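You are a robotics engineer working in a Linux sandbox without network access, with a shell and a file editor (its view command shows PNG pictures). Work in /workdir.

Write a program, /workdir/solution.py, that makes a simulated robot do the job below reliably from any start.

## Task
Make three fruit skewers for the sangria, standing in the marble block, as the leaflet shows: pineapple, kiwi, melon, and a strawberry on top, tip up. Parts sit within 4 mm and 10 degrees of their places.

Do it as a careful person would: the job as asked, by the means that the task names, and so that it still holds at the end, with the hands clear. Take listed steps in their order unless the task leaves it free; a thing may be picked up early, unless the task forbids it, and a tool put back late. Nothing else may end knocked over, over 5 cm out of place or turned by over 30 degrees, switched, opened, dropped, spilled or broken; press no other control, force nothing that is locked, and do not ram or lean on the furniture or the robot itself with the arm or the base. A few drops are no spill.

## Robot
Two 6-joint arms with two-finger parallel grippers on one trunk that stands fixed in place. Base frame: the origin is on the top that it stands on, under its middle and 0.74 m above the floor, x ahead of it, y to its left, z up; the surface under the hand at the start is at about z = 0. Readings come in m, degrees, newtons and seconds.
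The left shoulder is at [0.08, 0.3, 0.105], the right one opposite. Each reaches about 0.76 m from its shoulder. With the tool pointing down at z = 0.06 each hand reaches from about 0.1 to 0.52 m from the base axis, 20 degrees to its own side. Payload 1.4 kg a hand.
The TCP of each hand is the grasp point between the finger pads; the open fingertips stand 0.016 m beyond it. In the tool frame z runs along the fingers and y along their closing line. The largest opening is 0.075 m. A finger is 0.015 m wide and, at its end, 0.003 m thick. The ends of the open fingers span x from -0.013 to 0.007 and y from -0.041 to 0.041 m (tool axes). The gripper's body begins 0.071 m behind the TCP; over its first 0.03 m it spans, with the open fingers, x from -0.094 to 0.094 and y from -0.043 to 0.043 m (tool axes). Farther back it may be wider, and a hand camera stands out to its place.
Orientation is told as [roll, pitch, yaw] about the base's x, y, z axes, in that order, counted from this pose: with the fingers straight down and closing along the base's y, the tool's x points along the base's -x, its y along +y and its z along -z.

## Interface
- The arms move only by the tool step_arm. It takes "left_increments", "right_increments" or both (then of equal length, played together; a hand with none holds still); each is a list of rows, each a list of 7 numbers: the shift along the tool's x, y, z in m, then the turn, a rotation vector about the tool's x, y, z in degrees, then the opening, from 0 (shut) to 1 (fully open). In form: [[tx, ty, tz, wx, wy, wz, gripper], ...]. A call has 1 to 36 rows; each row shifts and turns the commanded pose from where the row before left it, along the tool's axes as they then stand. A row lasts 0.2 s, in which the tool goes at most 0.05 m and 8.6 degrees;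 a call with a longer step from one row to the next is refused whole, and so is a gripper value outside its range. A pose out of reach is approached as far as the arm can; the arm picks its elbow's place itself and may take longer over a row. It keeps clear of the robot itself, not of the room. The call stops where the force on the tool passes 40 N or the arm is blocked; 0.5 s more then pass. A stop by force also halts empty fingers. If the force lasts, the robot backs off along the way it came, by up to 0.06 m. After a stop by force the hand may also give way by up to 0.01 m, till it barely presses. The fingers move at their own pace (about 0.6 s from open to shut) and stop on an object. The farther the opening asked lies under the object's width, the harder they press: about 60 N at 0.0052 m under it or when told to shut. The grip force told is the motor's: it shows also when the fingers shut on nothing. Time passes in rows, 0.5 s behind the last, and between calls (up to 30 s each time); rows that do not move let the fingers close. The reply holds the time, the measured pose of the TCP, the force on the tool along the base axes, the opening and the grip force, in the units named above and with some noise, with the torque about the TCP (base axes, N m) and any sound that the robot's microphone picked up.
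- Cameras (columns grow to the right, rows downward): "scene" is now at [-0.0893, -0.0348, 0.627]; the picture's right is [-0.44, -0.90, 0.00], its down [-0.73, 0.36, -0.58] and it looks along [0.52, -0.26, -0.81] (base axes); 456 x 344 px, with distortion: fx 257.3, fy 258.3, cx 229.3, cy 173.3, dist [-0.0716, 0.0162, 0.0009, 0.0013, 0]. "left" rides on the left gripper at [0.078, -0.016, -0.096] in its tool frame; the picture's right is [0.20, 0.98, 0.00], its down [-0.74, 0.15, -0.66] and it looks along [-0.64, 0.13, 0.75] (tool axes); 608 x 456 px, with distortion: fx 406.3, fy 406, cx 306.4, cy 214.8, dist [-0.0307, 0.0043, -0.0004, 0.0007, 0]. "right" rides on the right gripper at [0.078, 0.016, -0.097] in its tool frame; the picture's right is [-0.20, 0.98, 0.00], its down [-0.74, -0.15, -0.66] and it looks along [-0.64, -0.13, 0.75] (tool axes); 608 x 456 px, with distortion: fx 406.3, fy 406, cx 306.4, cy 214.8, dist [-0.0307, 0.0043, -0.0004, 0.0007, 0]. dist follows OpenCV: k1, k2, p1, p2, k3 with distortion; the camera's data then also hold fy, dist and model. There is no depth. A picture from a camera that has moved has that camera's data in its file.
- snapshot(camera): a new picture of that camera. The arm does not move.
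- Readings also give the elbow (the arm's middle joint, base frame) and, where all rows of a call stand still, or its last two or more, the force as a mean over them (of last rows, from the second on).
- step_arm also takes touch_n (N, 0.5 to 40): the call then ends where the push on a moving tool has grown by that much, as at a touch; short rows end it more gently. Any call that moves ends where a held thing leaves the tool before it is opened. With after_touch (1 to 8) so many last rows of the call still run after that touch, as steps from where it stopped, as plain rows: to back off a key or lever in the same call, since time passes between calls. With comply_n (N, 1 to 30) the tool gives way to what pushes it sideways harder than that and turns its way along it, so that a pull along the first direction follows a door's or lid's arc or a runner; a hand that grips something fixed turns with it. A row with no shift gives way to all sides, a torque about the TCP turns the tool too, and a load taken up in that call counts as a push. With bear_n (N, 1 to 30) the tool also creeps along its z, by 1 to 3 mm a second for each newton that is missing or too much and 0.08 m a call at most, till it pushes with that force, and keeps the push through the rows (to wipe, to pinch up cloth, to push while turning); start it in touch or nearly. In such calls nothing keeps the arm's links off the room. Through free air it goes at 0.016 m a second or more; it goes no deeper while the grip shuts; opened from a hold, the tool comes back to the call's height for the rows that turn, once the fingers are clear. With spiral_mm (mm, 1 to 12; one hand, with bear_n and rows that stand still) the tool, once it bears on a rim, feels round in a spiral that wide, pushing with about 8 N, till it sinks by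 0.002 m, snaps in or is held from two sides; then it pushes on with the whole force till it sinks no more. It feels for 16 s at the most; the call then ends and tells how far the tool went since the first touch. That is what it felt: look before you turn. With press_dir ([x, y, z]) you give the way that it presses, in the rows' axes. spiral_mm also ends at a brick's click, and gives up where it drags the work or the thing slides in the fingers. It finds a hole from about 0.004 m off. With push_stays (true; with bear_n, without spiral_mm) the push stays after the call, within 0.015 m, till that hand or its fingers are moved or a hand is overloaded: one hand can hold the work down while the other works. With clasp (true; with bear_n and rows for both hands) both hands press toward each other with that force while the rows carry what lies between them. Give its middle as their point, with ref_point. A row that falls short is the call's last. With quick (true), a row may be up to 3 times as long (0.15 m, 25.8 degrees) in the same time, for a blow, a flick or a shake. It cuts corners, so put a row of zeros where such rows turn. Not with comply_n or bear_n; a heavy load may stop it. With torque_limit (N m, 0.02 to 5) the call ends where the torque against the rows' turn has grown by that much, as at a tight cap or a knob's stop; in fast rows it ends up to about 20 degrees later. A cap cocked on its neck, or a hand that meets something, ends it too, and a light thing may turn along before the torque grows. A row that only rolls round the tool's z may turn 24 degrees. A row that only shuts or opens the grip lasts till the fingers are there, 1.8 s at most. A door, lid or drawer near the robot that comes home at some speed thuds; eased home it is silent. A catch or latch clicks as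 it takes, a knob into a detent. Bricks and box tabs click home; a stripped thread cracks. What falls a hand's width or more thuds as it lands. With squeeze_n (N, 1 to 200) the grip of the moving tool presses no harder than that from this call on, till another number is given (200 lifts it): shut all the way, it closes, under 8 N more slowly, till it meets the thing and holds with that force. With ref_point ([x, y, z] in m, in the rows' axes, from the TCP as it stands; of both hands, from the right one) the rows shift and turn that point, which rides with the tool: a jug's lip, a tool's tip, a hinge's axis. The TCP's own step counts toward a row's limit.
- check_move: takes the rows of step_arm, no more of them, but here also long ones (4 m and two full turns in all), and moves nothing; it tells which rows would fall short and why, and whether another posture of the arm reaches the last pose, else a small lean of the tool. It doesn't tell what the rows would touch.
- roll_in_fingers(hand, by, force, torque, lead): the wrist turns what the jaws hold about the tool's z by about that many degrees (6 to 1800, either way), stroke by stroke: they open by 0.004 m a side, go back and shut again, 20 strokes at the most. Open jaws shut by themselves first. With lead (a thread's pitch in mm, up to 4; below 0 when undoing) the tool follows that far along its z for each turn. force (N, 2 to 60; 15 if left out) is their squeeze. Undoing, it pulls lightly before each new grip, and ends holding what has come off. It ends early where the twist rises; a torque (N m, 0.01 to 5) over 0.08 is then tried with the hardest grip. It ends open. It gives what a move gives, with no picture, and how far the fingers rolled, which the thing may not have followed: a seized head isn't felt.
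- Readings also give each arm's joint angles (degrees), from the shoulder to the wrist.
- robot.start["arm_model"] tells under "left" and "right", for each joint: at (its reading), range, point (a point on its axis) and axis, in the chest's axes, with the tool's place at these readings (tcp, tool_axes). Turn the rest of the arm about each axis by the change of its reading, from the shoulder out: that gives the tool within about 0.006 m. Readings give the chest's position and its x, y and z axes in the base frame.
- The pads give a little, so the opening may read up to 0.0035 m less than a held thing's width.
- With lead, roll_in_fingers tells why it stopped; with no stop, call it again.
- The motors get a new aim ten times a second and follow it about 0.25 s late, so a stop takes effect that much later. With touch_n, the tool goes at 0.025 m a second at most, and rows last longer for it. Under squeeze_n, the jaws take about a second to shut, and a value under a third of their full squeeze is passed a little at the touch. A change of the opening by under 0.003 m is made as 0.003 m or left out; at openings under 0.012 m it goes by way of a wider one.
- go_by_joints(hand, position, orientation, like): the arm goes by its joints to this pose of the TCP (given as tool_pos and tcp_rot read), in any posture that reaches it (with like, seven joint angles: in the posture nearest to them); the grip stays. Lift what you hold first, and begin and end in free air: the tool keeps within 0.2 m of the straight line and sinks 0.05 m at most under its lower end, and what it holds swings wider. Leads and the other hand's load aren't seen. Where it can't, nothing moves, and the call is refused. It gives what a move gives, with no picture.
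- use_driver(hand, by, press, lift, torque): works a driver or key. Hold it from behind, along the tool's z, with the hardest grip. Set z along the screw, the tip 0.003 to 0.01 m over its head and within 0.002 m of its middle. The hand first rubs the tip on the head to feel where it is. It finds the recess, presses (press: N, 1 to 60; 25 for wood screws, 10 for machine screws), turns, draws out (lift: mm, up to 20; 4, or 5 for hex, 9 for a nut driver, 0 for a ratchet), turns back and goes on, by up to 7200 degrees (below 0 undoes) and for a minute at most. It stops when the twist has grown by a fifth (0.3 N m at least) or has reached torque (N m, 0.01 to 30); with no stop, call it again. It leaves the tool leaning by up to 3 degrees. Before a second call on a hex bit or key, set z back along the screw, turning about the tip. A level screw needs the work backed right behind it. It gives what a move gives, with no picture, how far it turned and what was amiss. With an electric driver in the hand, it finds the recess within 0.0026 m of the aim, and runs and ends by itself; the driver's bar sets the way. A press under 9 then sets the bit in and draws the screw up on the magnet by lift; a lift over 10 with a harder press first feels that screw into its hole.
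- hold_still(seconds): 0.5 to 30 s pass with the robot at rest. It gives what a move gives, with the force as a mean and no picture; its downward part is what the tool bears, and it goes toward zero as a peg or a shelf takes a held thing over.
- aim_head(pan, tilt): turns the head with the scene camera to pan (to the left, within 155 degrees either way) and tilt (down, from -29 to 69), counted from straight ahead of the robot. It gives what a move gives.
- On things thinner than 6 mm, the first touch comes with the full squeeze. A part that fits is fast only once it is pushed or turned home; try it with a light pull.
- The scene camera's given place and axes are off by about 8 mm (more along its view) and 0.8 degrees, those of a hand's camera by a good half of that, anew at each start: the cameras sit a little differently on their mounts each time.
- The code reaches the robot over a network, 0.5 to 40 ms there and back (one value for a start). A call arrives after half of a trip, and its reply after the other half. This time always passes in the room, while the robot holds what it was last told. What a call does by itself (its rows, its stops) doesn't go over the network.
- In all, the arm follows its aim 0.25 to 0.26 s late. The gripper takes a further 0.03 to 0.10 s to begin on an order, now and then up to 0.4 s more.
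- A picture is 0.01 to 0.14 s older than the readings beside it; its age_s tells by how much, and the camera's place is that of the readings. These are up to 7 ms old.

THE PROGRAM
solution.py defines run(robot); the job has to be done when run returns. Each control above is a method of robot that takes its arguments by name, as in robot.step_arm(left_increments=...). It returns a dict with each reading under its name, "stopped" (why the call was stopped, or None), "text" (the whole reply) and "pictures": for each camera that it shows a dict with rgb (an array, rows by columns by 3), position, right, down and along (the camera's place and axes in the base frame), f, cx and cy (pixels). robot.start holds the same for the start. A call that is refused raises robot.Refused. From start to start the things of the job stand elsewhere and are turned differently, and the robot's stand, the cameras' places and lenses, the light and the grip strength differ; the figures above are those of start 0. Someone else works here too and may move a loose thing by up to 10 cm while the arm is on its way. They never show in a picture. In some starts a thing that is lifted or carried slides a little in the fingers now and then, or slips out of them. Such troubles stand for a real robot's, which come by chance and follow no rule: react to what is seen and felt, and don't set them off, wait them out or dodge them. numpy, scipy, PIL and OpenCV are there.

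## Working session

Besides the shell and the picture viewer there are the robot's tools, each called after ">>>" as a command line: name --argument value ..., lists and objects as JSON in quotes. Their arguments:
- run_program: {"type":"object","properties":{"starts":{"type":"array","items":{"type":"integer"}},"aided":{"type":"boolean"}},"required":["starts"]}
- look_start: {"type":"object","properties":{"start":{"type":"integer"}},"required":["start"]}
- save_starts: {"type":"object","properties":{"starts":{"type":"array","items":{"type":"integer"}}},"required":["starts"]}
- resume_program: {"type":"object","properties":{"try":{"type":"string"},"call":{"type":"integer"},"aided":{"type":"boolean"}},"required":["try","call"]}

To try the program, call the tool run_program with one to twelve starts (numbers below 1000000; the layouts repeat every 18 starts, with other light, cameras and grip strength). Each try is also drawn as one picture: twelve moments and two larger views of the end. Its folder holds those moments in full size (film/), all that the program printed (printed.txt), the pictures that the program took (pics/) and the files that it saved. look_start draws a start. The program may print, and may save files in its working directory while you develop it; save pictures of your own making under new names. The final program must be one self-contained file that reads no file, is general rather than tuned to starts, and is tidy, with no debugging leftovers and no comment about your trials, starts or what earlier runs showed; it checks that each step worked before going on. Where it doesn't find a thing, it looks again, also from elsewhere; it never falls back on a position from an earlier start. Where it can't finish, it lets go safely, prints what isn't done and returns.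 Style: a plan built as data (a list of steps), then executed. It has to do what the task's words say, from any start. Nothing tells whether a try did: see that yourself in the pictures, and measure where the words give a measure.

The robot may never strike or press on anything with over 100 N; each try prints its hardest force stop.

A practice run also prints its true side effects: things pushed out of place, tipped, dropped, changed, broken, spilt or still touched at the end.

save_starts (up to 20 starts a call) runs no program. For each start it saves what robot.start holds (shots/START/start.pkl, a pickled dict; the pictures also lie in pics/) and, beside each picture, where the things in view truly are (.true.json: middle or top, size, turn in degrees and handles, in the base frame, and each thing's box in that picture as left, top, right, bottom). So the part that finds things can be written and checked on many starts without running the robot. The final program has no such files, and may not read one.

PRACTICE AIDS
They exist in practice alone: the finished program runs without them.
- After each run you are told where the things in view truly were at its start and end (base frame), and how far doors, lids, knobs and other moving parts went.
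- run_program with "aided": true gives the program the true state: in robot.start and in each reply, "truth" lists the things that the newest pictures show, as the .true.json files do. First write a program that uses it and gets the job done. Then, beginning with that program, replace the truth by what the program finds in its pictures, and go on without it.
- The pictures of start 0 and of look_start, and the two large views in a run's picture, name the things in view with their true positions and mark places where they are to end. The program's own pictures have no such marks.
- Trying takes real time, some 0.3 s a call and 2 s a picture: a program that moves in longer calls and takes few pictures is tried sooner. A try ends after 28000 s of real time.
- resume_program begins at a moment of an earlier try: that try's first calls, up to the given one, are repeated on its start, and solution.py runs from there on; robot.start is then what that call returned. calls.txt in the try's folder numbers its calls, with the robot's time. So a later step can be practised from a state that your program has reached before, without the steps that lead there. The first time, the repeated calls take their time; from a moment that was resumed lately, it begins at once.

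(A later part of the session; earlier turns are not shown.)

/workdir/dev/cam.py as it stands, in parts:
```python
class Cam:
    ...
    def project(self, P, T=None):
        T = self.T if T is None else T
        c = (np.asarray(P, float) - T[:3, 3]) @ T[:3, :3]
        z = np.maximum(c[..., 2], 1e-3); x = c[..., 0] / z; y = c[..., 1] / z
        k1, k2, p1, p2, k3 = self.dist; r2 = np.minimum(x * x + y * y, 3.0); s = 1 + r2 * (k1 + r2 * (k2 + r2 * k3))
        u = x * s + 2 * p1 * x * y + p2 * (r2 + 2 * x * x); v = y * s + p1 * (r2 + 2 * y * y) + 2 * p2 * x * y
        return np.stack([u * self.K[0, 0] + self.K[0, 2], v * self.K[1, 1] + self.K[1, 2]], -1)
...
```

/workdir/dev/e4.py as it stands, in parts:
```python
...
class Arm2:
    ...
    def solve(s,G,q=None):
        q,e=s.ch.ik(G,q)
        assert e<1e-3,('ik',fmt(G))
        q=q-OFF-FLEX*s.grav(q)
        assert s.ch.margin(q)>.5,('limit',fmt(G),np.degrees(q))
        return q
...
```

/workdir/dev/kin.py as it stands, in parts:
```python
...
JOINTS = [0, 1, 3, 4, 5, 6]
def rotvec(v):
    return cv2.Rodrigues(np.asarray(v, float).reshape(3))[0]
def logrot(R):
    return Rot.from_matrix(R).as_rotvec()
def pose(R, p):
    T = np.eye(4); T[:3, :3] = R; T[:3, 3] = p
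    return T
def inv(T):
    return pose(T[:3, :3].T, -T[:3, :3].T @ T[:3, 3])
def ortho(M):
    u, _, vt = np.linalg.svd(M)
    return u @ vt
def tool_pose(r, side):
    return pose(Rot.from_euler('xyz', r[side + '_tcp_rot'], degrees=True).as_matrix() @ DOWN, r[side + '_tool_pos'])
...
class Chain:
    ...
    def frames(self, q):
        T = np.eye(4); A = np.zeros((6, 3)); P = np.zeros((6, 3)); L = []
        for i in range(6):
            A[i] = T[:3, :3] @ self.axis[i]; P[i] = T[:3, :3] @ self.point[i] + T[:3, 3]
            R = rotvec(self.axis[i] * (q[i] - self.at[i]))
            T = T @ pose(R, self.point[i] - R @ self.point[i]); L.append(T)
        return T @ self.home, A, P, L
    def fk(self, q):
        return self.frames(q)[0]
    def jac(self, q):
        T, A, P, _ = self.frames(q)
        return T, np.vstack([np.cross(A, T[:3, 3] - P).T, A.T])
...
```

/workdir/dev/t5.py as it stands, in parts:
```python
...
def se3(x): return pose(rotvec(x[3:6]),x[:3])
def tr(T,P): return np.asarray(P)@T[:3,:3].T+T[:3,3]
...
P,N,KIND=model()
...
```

View /workdir/v/a.png

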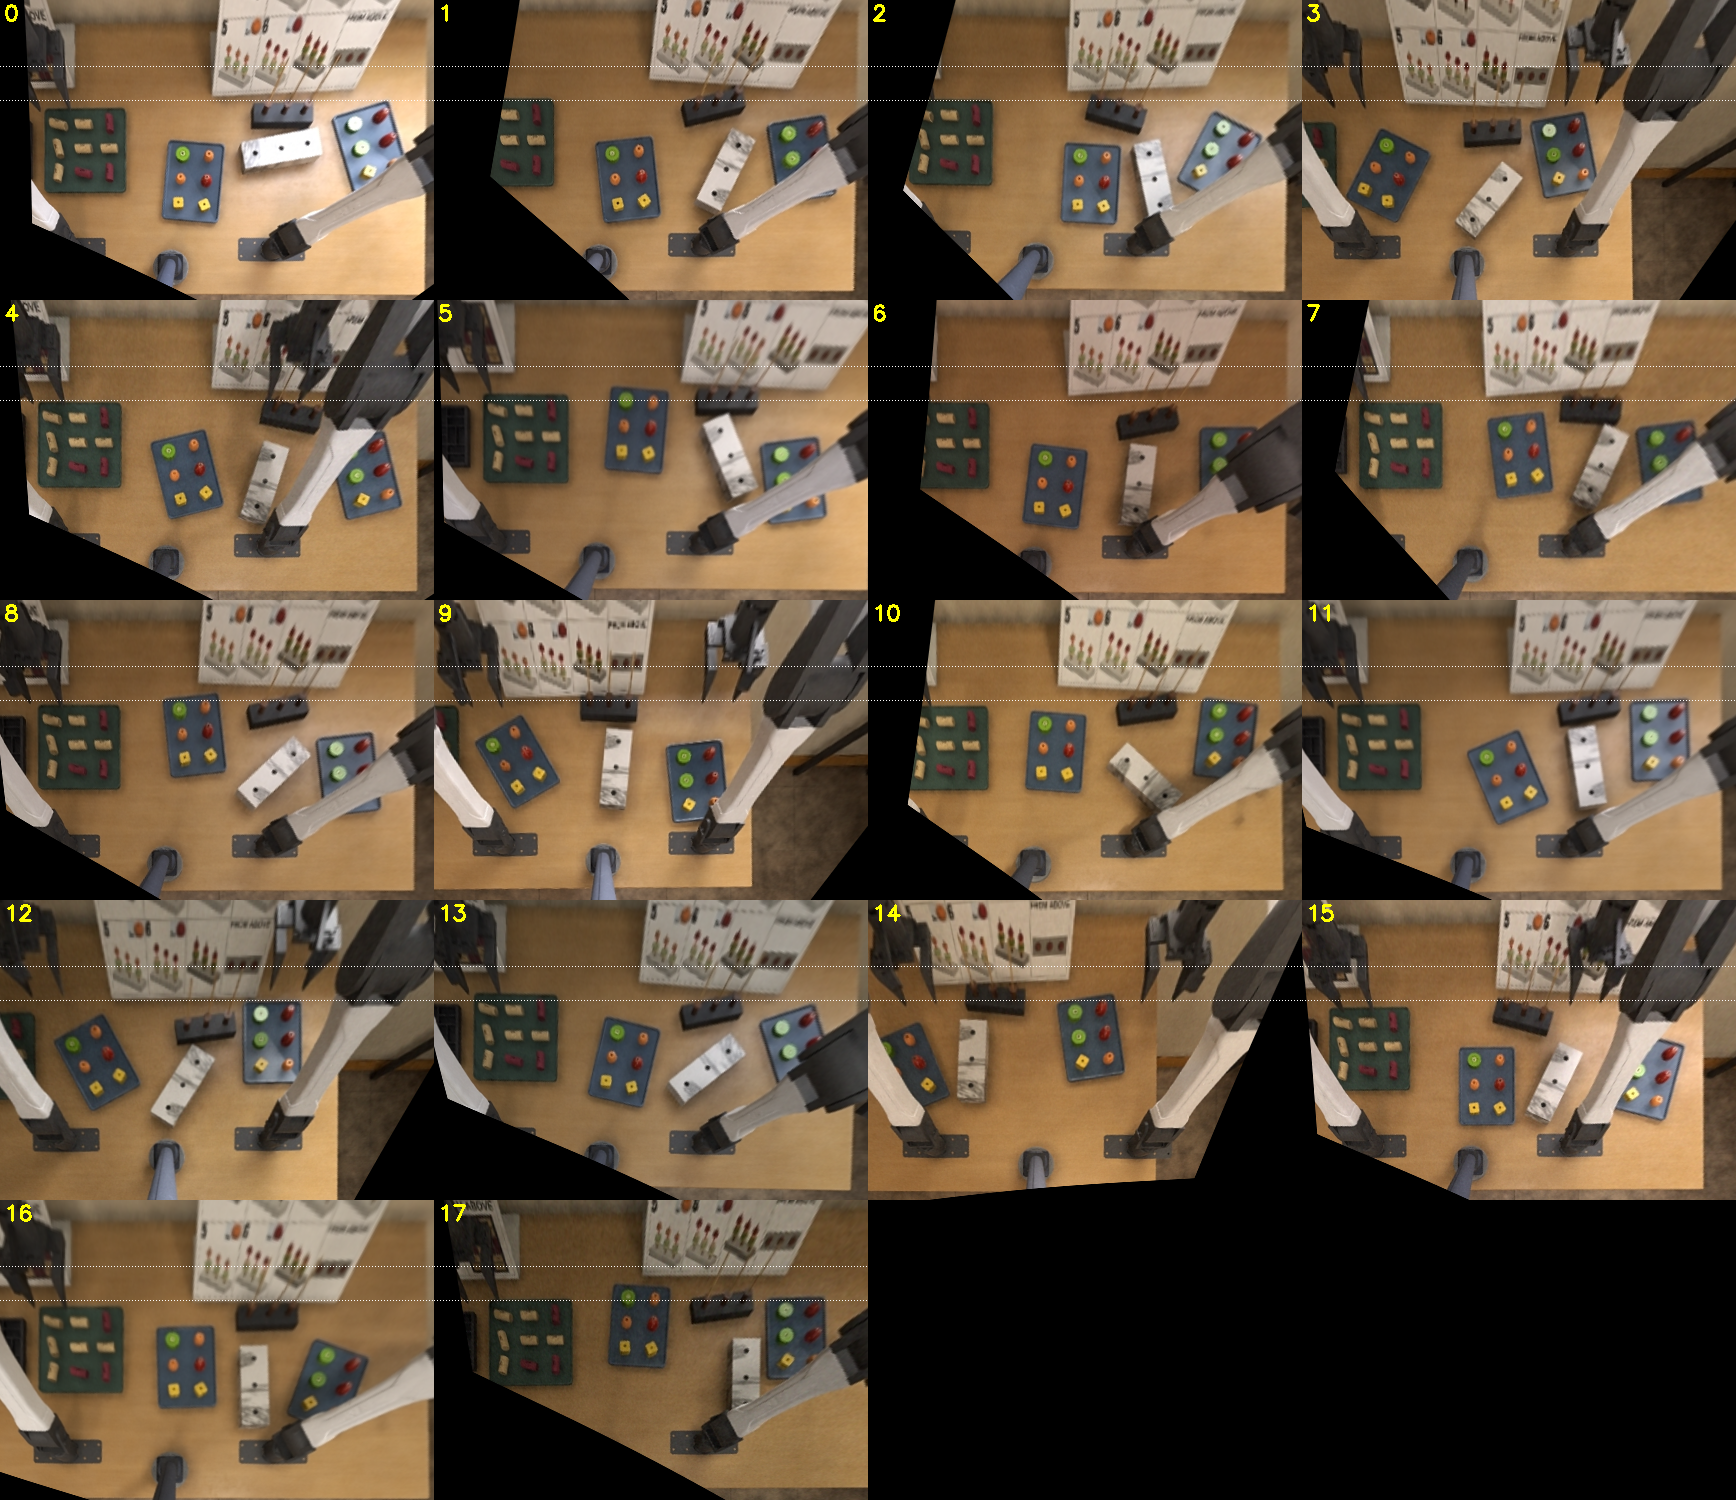

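```bash
cd /workdir/dev; python3 - <<'E'
exec(open('kin.py').read()); exec(open('cam.py').read())
import pickle
from scipy.optimize import least_squares
st=pickle.load(open('../shots/0/start.pkl','rb')); c=Cam(st['pictures']['scene'])
uv=np.array([(142.5,43.5),(268.5,12),(281,100),(177,139)])
def P(x):
    R=rotvec([0,0,x[2]]); up=np.array([np.sin(x[3]),0,np.cos(x[3])])*x[5]; w=np.array([0,x[4]/2,0])
    return np.array([w+up,-w+up,-w,w])@R.T+[x[0],x[1],0]
r=least_squares(lambda x:(c.project(P(x))-uv).ravel(),[.52,-.3,0,.3,.4,.28]); print(r.x,np.degrees(r.x[2:4]),r.fun)
E
python3 - <<'E'
import cv2,numpy as np
d='/workdir/runs/008_start8/pics/'
def crop(n,x,y,w,h,s):
    im=cv2.imread(d+'%03d_right.png'%n)[::-1,::-1]
    im=(255*(im/255.)**.7).astype(np.uint8)
    return cv2.resize(im[y:y+h,x:x+w],None,fx=s,fy=s,interpolation=cv2.INTER_CUBIC)
a=np.hstack([crop(n,220,190,170,160,3) for n in(90,146,197,251)])
b=np.hstack([crop(n,220,296,170,160,3) for n in(16,29,32,51)])
c=np.hstack([crop(n,220,190,170,160,3) for n in(76,132,184,244)])
cv2.imwrite('/workdir/v/a.png',np.vstack([a,c,b]))
E
```

```text
[ 0.52547148 -0.3491199   0.04499086  0.49396474  0.42637088  0.29980312] [ 2.57778614 28.30209492] [ 0.64469471 -0.12271775 -0.23067752 -0.07391283  0.15931634 -0.24338215
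 -0.65565902  0.43681481]
```

View /workdir/v/a.png

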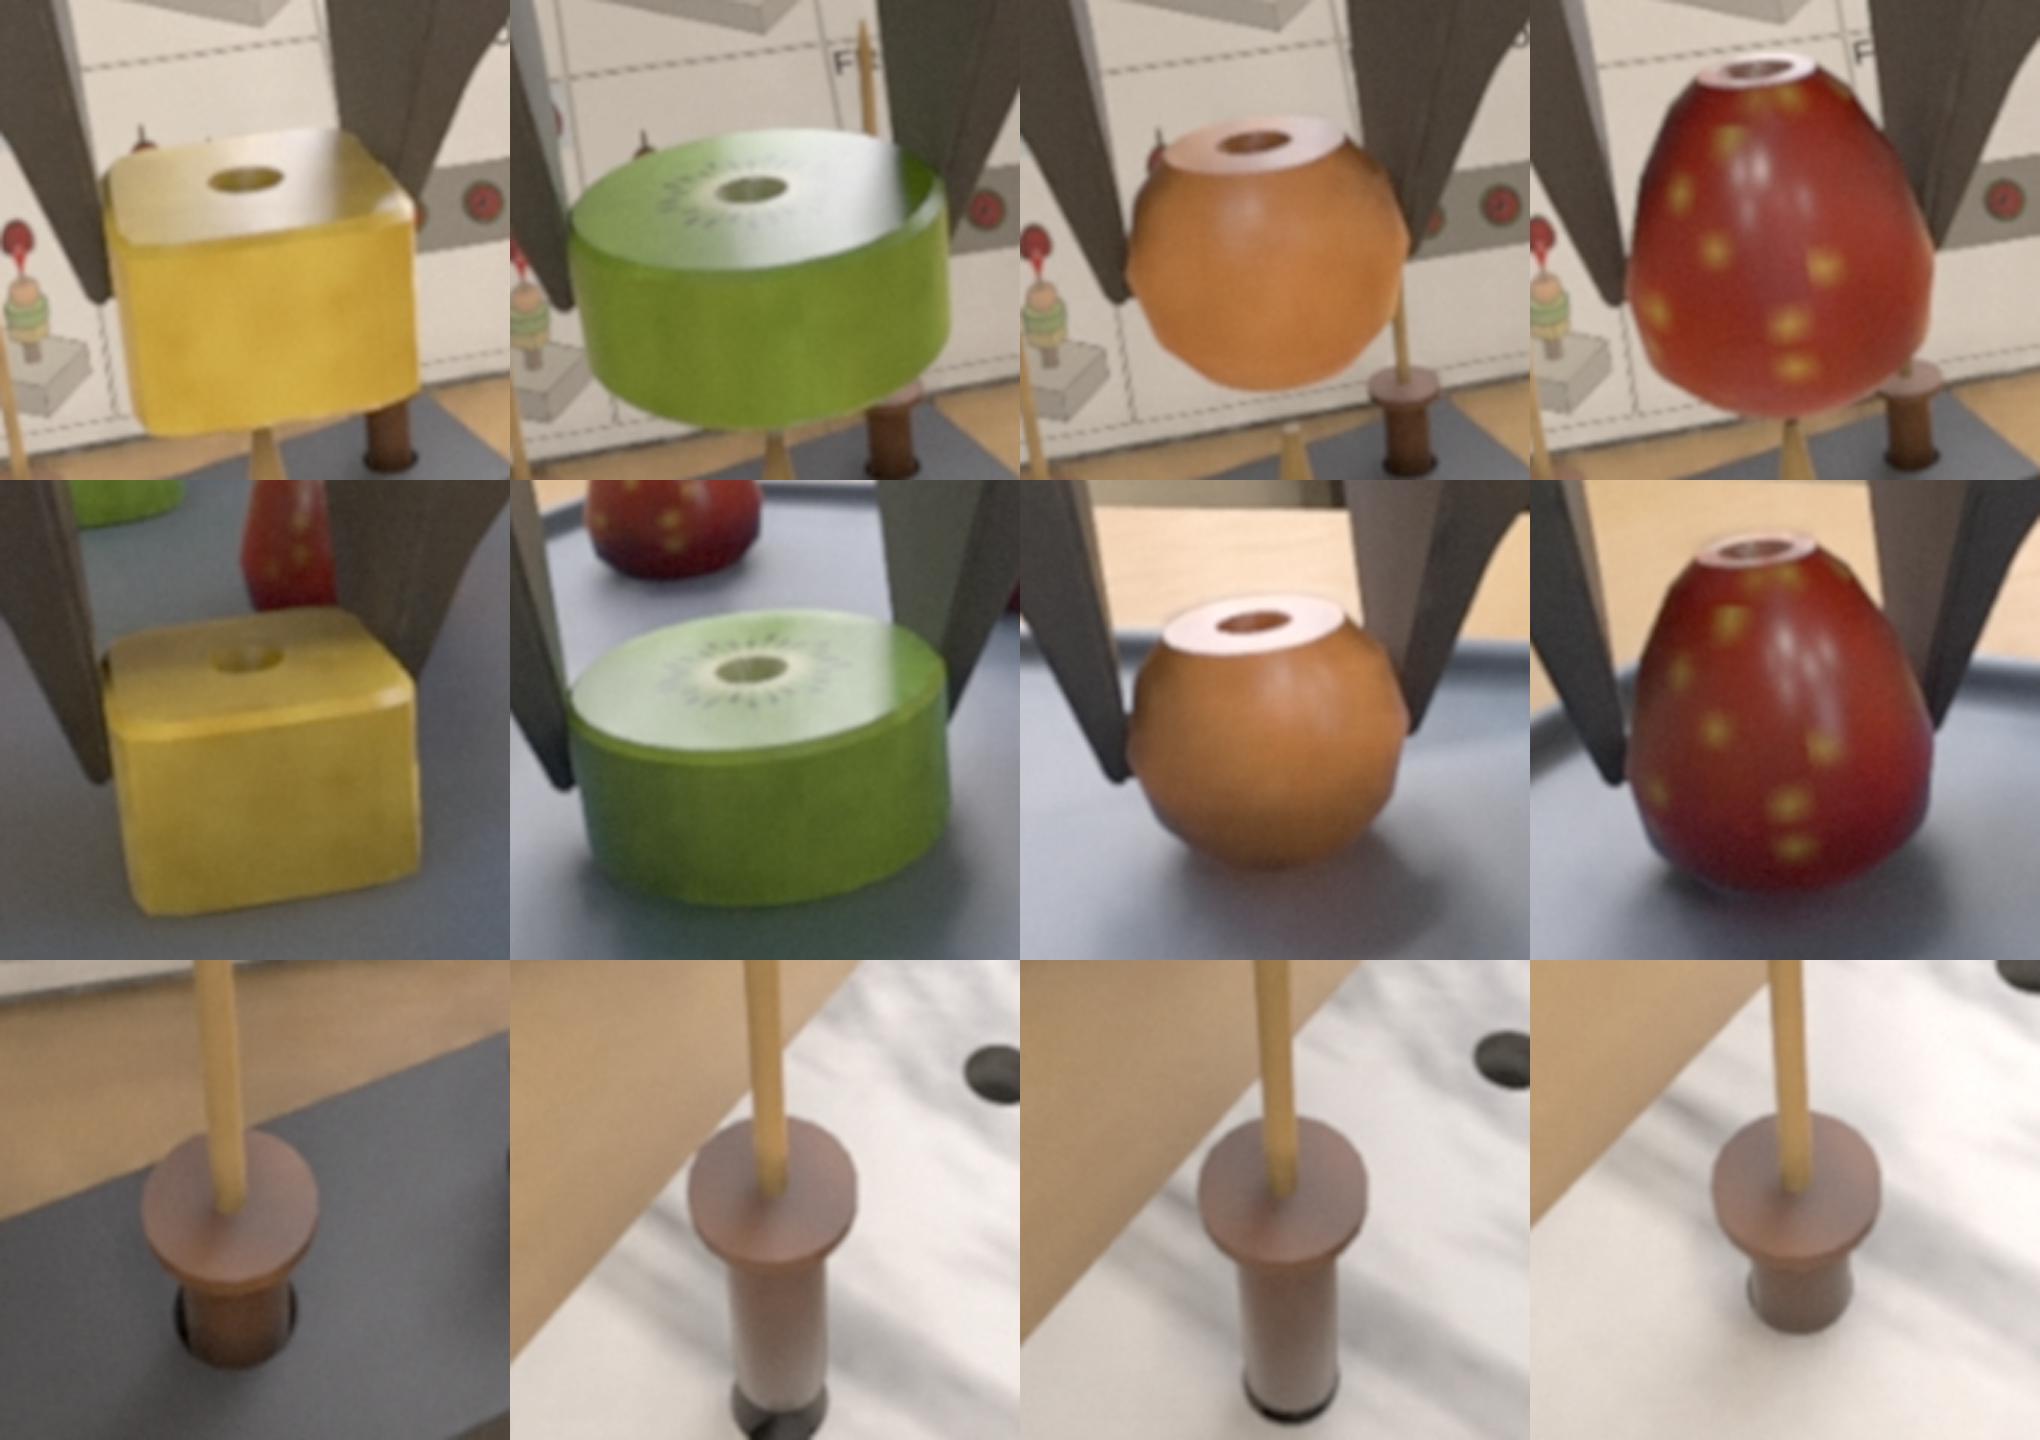

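```bash
cd /workdir/dev; cat > t11.py <<'E'
exec(open('t5.py').read().split("if __name__")[0])
from scipy.optimize import minimize
D=pickle.load(open('blockfits.pkl','rb'))
np.set_printoptions(linewidth=200,suppress=True,precision=3)
def skew(v): return np.array([[0,-v[2],v[1]],[v[2],0,-v[0]],[-v[1],v[0],0]])
sets=[]
MODE=sys.argv[1]
for (s,side),(st,B,rec) in D.items():
    ch=Chain(st,side); rec=[r for r in rec if r['ok'].sum()>110]
    cams=[Cam({**r['pic'],'rgb':None}) for r in rec]; Ts=[tool_pose(r['r'],side) for r in rec]
    Ms=[inv(T)@c.T for T,c in zip(Ts,cams)]; M=pose(ortho(np.mean([m[:3,:3] for m in Ms],0)),np.mean([m[:3,3] for m in Ms],0))
    Q=[]
    for T,r,c in zip(Ts,rec,cams):
        qr=np.radians(r['r'][side+'_joint angles'])[JOINTS]; F,J=ch.jac(qr)
        R=T[:3,:3] if MODE!='cam' else c.T[:3,:3]@M[:3,:3].T
        e=np.r_[T[:3,3]-F[:3,3],logrot(R@F[:3,:3].T)]; w=np.r_[[1/1e-4]*3,[1/np.radians(.04 if MODE!='cam' else .01)]*3]
        d=np.linalg.lstsq(np.vstack([J*w[:,None],np.eye(6)/np.radians(.035)]),np.r_[e*w,np.zeros(6)],rcond=None)[0]
        Q.append(qr+d if MODE!='raw' else qr)
    Q=np.array(Q); Sg=np.sign(Q-np.vstack([Q[:1],Q[:-1]]))
    def camT(x,k): return ch.fk(Q[k]+x[:6])@M@se3(x[6:12])
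    def err(x,k):
        E=inv(rec[k]['C'])@inv(B@se3([x[12],x[13],0,0,0,x[14]]))@camT(x,k); return np.r_[E[:3,3],logrot(E[:3,:3])]
    x=least_squares(lambda x:np.r_[np.concatenate([err(x,k)*[1,1,1,.3,.3,.3] for k in range(len(Q))])/.001,x/np.r_[[.04]*6,[.005]*3,[.008]*3,.002,.002,.01]],np.zeros(15)).x
    cols={}; Y=[]; NS=[]; JJ=[]
    for k,(r,c) in enumerate(zip(rec,cams)):
        T,A,Pj,L=ch.frames(Q[k]+x[:6]); Tc=camT(x,k); R=Tc[:3,:3]; p=Tc[:3,3]
        def tw(a,pt): return np.r_[R.T@np.cross(a,p-pt),R.T@a]
        def tt(a): return np.r_[R.T@a,0,0,0]
        Jq=np.array([tw(A[j],Pj[j]) for j in range(6)]).T
        pts=[(Pj[2]+Pj[1])/2,(Pj[3]+Pj[2])/2,Pj[4],Pj[5],tr(T,[-.04,0,-.09])]; ms=[1.3,1.0,.45,.35,.6]
        G=np.array([sum(np.cross(pp-Pj[j],[0,0,-9.81*m])@A[j] for i,(pp,m) in enumerate(zip(pts,ms)) if i+1>=j) for j in range(6)])
        def add(n,v): cols.setdefault(n,[]).append(np.array(v).reshape(6,-1))
        add('off',Jq); add('mountp',np.eye(6)[:,:3]); add('mountr',np.eye(6)[:,3:])
        add('blk',np.array([tt(np.eye(3)[0]),tt(np.eye(3)[1]),tw(np.eye(3)[2],B[:3,3])]).T)
        add('basez',tt(np.eye(3)[2])); add('baser',np.array([tw(a,Pj[0]) for a in np.eye(3)[:2]]).T)
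        for j in range(1,6): add('flex%d'%j,Jq[:,j]*G[j])
        for j in range(6): add('gain%d'%j,Jq[:,j]*(Q[k][j]-Q[:,j].mean()))
        add('play',Jq*Sg[k]); add('playg',Jq[:,1:]*np.tanh(G[1:]/.05))
        add('upper',Jq[:,1]*np.cross(Pj[2]-Pj[1],[0,0,-1])@A[1] if 0 else Jq[:,1]*(np.cross(Pj[2]-Pj[1],[0,0,-1])@A[1]))
        add('len',np.array([tt((Pj[j+1]-Pj[j])/np.linalg.norm(Pj[j+1]-Pj[j])) for j in range(4)]).T)
        add('geop',np.array([tt(L[j][:3,i]) for j in range(5) for i in range(3)]).T)
        add('geor',np.array([tw(L[j][:3,i],Pj[j+1]) for j in range(5) for i in range(3)]).T)
        add('ecc',np.hstack([Jq*np.sin(Q[k]),Jq*np.cos(Q[k])])); add('ecc2',np.hstack([Jq*np.sin(2*Q[k]),Jq*np.cos(2*Q[k])]))
        f=lambda d:((c.project(P,r['C']@se3(d))-r['m'])*r['n']).sum(1)[r['ok']]
        H=np.array([(f(d*1e-6)-f(d*0))/1e-6 for d in np.eye(6)]).T; H=np.c_[H,KIND[r['ok']]==0,KIND[r['ok']]==1]
        NS.append(np.linalg.inv(H.T@H+np.diag([0]*6+[1,1]))[:6,:6]); Y.append(-err(x,k)+np.c_[Jq,np.eye(6)]@x[:12]); JJ.append(Jq)
    from scipy.linalg import block_diag
    sets.append(({n:np.vstack(v) for n,v in cols.items()},np.concatenate(Y),block_diag(*NS),block_diag(*[j@j.T for j in JJ])))
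names=list(sets[0][0]); init=dict(off=.04,mountp=.005,mountr=.008,blk=.01,basez=.002,baser=.005,play=.002,playg=.001,upper=.02,len=.001,geop=.0005,geor=.001,ecc=.005,ecc2=.002)
h0=np.log([init.get(n,.005) for n in names]+[.5,.0007])
KK=[[c[n]@c[n].T for n in names]+[N_,W] for c,y,N_,W in sets]
def nll(h):
    o=0;g=np.zeros(len(h))
    for Ks,(c,y,_,_) in zip(KK,sets):
        v=np.exp(2*h); K=sum(a*k for a,k in zip(v,Ks)); Ki=np.linalg.inv(K); a=Ki@y; o+=.5*y@a+.5*np.linalg.slogdet(K)[1]
        Wm=Ki-np.outer(a,a); g+=[(Wm*k).sum()*vv for k,vv in zip(Ks,v)]
    return o+.02*((h-h0)**2).sum(),g+.04*(h-h0)
r=minimize(nll,h0,jac=True,method='L-BFGS-B'); print(MODE,r.fun,{n:float('%.2g'%v) for n,v in zip(names+['px','white'],np.exp(r.x))})
v=np.exp(2*r.x)
for Ks,(c,y,_,_) in zip(KK,sets):
    a=np.linalg.solve(sum(a*k for a,k in zip(v,Ks)),y)
    print({n:np.round(np.degrees(vv*c[n].T@a),2).tolist() for n,vv in zip(names,v) if n[:4] in('off','flex','play','uppe','gain') and vv>1e-7})
E
for m in raw mix cam; do python3 t11.py $m; done
```

```text
raw -3354.130523299329 {'off': 0.028, 'mountp': 0.0033, 'mountr': 0.0059, 'blk': 0.0031, 'basez': 0.0022, 'baser': 0.012, 'flex1': 0.00035, 'flex2': 0.00042, 'flex3': 0.0096, 'flex4': 0.0056, 'flex5': 0.0048, 'gain0': 0.00038, 'gain1': 0.0049, 'gain2': 0.00056, 'gain3': 0.0013, 'gain4': 0.0016, 'gain5': 0.00069, 'play': 0.0011, 'playg': 0.0016, 'upper': 0.018, 'len': 9.1e-05, 'geop': 5e-05, 'geor': 0.0023, 'ecc': 0.00061, 'ecc2': 0.00012, 'px': 0.53, 'white': 0.00081}
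{'off': [-0.87, 0.44, 0.27, 3.61, 1.33, -2.75], 'flex1': [-0.0], 'flex2': [-0.0], 'flex3': [0.46], 'flex4': [0.05], 'flex5': [-0.01], 'gain0': [0.0], 'gain1': [0.02], 'gain2': [0.0], 'gain3': [0.02], 'gain4': [-0.01], 'gain5': [-0.06], 'play': [-0.11, 0.01, -0.01, -0.01, -0.05, 0.09], 'playg': [0.0, 0.0, 0.06, 0.12, -0.03], 'upper': [0.0]}
{'off': [-0.95, -0.47, 0.44, 2.98, 0.47, -0.82], 'flex1': [0.01], 'flex2': [0.0], 'flex3': [0.69], 'flex4': [0.14], 'flex5': [-0.01], 'gain0': [-0.0], 'gain1': [0.18], 'gain2': [-0.0], 'gain3': [-0.01], 'gain4': [-0.01], 'gain5': [0.01], 'play': [-0.11, -0.06, -0.02, -0.0, -0.05, -0.05], 'playg': [-0.0, 0.0, 0.01, 0.09, -0.02], 'upper': [0.61]}
{'off': [0.67, 0.14, 0.67, 0.92, 0.82, -4.28], 'flex1': [0.01], 'flex2': [0.0], 'flex3': [0.51], 'flex4': [0.13], 'flex5': [0.01], 'gain0': [0.0], 'gain1': [0.27], 'gain2': [0.0], 'gain3': [-0.03], 'gain4': [-0.02], 'gain5': [-0.01], 'play': [-0.15, -0.02, -0.01, -0.01, -0.05, -0.03], 'playg': [0.0, 0.0, 0.07, 0.1, 0.03], 'upper': [1.03]}
{'off': [0.33, 0.75, -0.03, -0.18, 1.32, 1.22], 'flex1': [0.0], 'flex2': [-0.0], 'flex3': [0.46], 'flex4': [0.31], 'flex5': [-0.0], 'gain0': [-0.01], 'gain1': [0.16], 'gain2': [0.0], 'gain3': [-0.01], 'gain4': [-0.04], 'gain5': [0.0], 'play': [-0.13, -0.02, -0.02, -0.05, -0.06, -0.04], 'playg': [0.0, -0.0, 0.1, 0.07, -0.01], 'upper': [0.47]}
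mix -3387.4992322612343 {'off': 0.028, 'mountp': 0.0033, 'mountr': 0.0059, 'blk': 0.0033, 'basez': 0.0022, 'baser': 0.012, 'flex1': 0.00035, 'flex2': 0.00041, 'flex3': 0.0097, 'flex4': 0.0056, 'flex5': 0.0056, 'gain0': 0.0003, 'gain1': 0.0063, 'gain2': 0.00047, 'gain3': 0.00084, 'gain4': 0.0014, 'gain5': 0.00077, 'play': 0.0011, 'playg': 0.0017, 'upper': 0.01, 'len': 7.6e-05, 'geop': 4.4e-05, 'geor': 0.0026, 'ecc': 0.00043, 'ecc2': 0.00011, 'px': 0.54, 'white': 0.00066}
{'off': [-0.84, 0.33, 0.46, 3.51, 1.43, -2.78], 'flex1': [0.0], 'flex2': [-0.0], 'flex3': [0.5], 'flex4': [-0.01], 'flex5': [-0.03], 'gain1': [0.13], 'gain2': [0.0], 'gain3': [0.01], 'gain4': [-0.0], 'gain5': [-0.07], 'play': [-0.11, 0.0, 0.0, -0.0, -0.06, 0.08], 'playg': [0.04, 0.0, 0.05, 0.14, -0.05], 'upper': [0.08]}
{'off': [-0.89, -0.5, 0.39, 3.03, 0.39, -0.79], 'flex1': [0.01], 'flex2': [0.0], 'flex3': [0.67], 'flex4': [0.18], 'flex5': [-0.02], 'gain1': [0.28], 'gain2': [-0.0], 'gain3': [0.0], 'gain4': [-0.01], 'gain5': [0.01], 'play': [-0.1, -0.06, -0.03, -0.02, -0.04, -0.06], 'playg': [-0.0, 0.0, 0.02, 0.08, -0.04], 'upper': [0.17]}
{'off': [0.66, 0.08, 0.72, 0.88, 0.77, -4.29], 'flex1': [0.01], 'flex2': [0.01], 'flex3': [0.53], 'flex4': [0.17], 'flex5': [0.03], 'gain1': [0.47], 'gain2': [0.0], 'gain3': [-0.01], 'gain4': [-0.02], 'gain5': [-0.02], 'play': [-0.15, -0.02, -0.01, -0.01, -0.06, -0.03], 'playg': [0.0, 0.0, 0.07, 0.1, 0.06], 'upper': [0.32]}
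{'off': [0.32, 0.75, 0.0, -0.22, 1.36, 1.18], 'flex1': [-0.0], 'flex2': [-0.0], 'flex3': [0.45], 'flex4': [0.3], 'flex5': [-0.02], 'gain1': [0.2], 'gain2': [0.0], 'gain3': [-0.0], 'gain4': [-0.04], 'gain5': [-0.01], 'play': [-0.14, -0.01, -0.02, -0.04, -0.05, -0.03], 'playg': [0.0, 0.0, 0.11, 0.08, -0.03], 'upper': [0.1]}
cam -3398.899302260222 {'off': 0.028, 'mountp': 0.0032, 'mountr': 0.0056, 'blk': 0.0035, 'basez': 0.0022, 'baser': 0.013, 'flex1': 0.00036, 'flex2': 0.00052, 'flex3': 0.0097, 'flex4': 0.0072, 'flex5': 0.0048, 'gain0': 0.00033, 'gain1': 0.006, 'gain2': 0.00044, 'gain3': 0.00085, 'gain4': 0.0017, 'gain5': 0.00082, 'play': 0.0012, 'playg': 0.0015, 'upper': 0.01, 'len': 7.4e-05, 'geop': 4.3e-05, 'geor': 0.0026, 'ecc': 0.00035, 'ecc2': 0.00015, 'px': 0.54, 'white': 0.00063}
{'off': [-0.77, 0.34, 0.47, 3.46, 1.36, -2.76], 'flex1': [-0.0], 'flex2': [-0.0], 'flex3': [0.5], 'flex4': [-0.01], 'flex5': [-0.02], 'gain0': [0.0], 'gain1': [0.12], 'gain2': [0.0], 'gain3': [0.01], 'gain4': [-0.0], 'gain5': [-0.08], 'play': [-0.1, 0.0, -0.0, -0.0, -0.06, 0.09], 'playg': [0.04, 0.0, 0.05, 0.12, -0.04], 'upper': [0.08]}
{'off': [-0.88, -0.53, 0.33, 3.03, 0.41, -0.77], 'flex1': [0.0], 'flex2': [0.0], 'flex3': [0.64], 'flex4': [0.26], 'flex5': [-0.01], 'gain0': [-0.0], 'gain1': [0.25], 'gain2': [-0.0], 'gain3': [0.0], 'gain4': [-0.01], 'gain5': [0.01], 'play': [-0.11, -0.06, -0.04, -0.02, -0.05, -0.06], 'playg': [-0.0, 0.0, 0.02, 0.06, -0.03], 'upper': [0.16]}
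{'off': [0.64, 0.09, 0.65, 0.9, 0.76, -4.28], 'flex1': [0.01], 'flex2': [0.01], 'flex3': [0.52], 'flex4': [0.28], 'flex5': [0.0], 'gain0': [-0.0], 'gain1': [0.44], 'gain2': [0.0], 'gain3': [-0.01], 'gain4': [-0.03], 'gain5': [-0.02], 'play': [-0.15, -0.02, -0.01, -0.01, -0.06, -0.03], 'playg': [0.0, 0.0, 0.08, 0.08, 0.01], 'upper': [0.33]}
{'off': [0.26, 0.82, 0.01, -0.26, 1.37, 1.15], 'flex1': [0.0], 'flex2': [-0.0], 'flex3': [0.51], 'flex4': [0.43], 'flex5': [-0.0], 'gain0': [-0.0], 'gain1': [0.22], 'gain2': [0.0], 'gain3': [-0.0], 'gain4': [-0.05], 'gain5': [-0.0], 'play': [-0.14, -0.01, -0.02, -0.04, -0.05, -0.04], 'playg': [0.0, 0.0, 0.11, 0.09, -0.01], 'upper': [0.11]}
```

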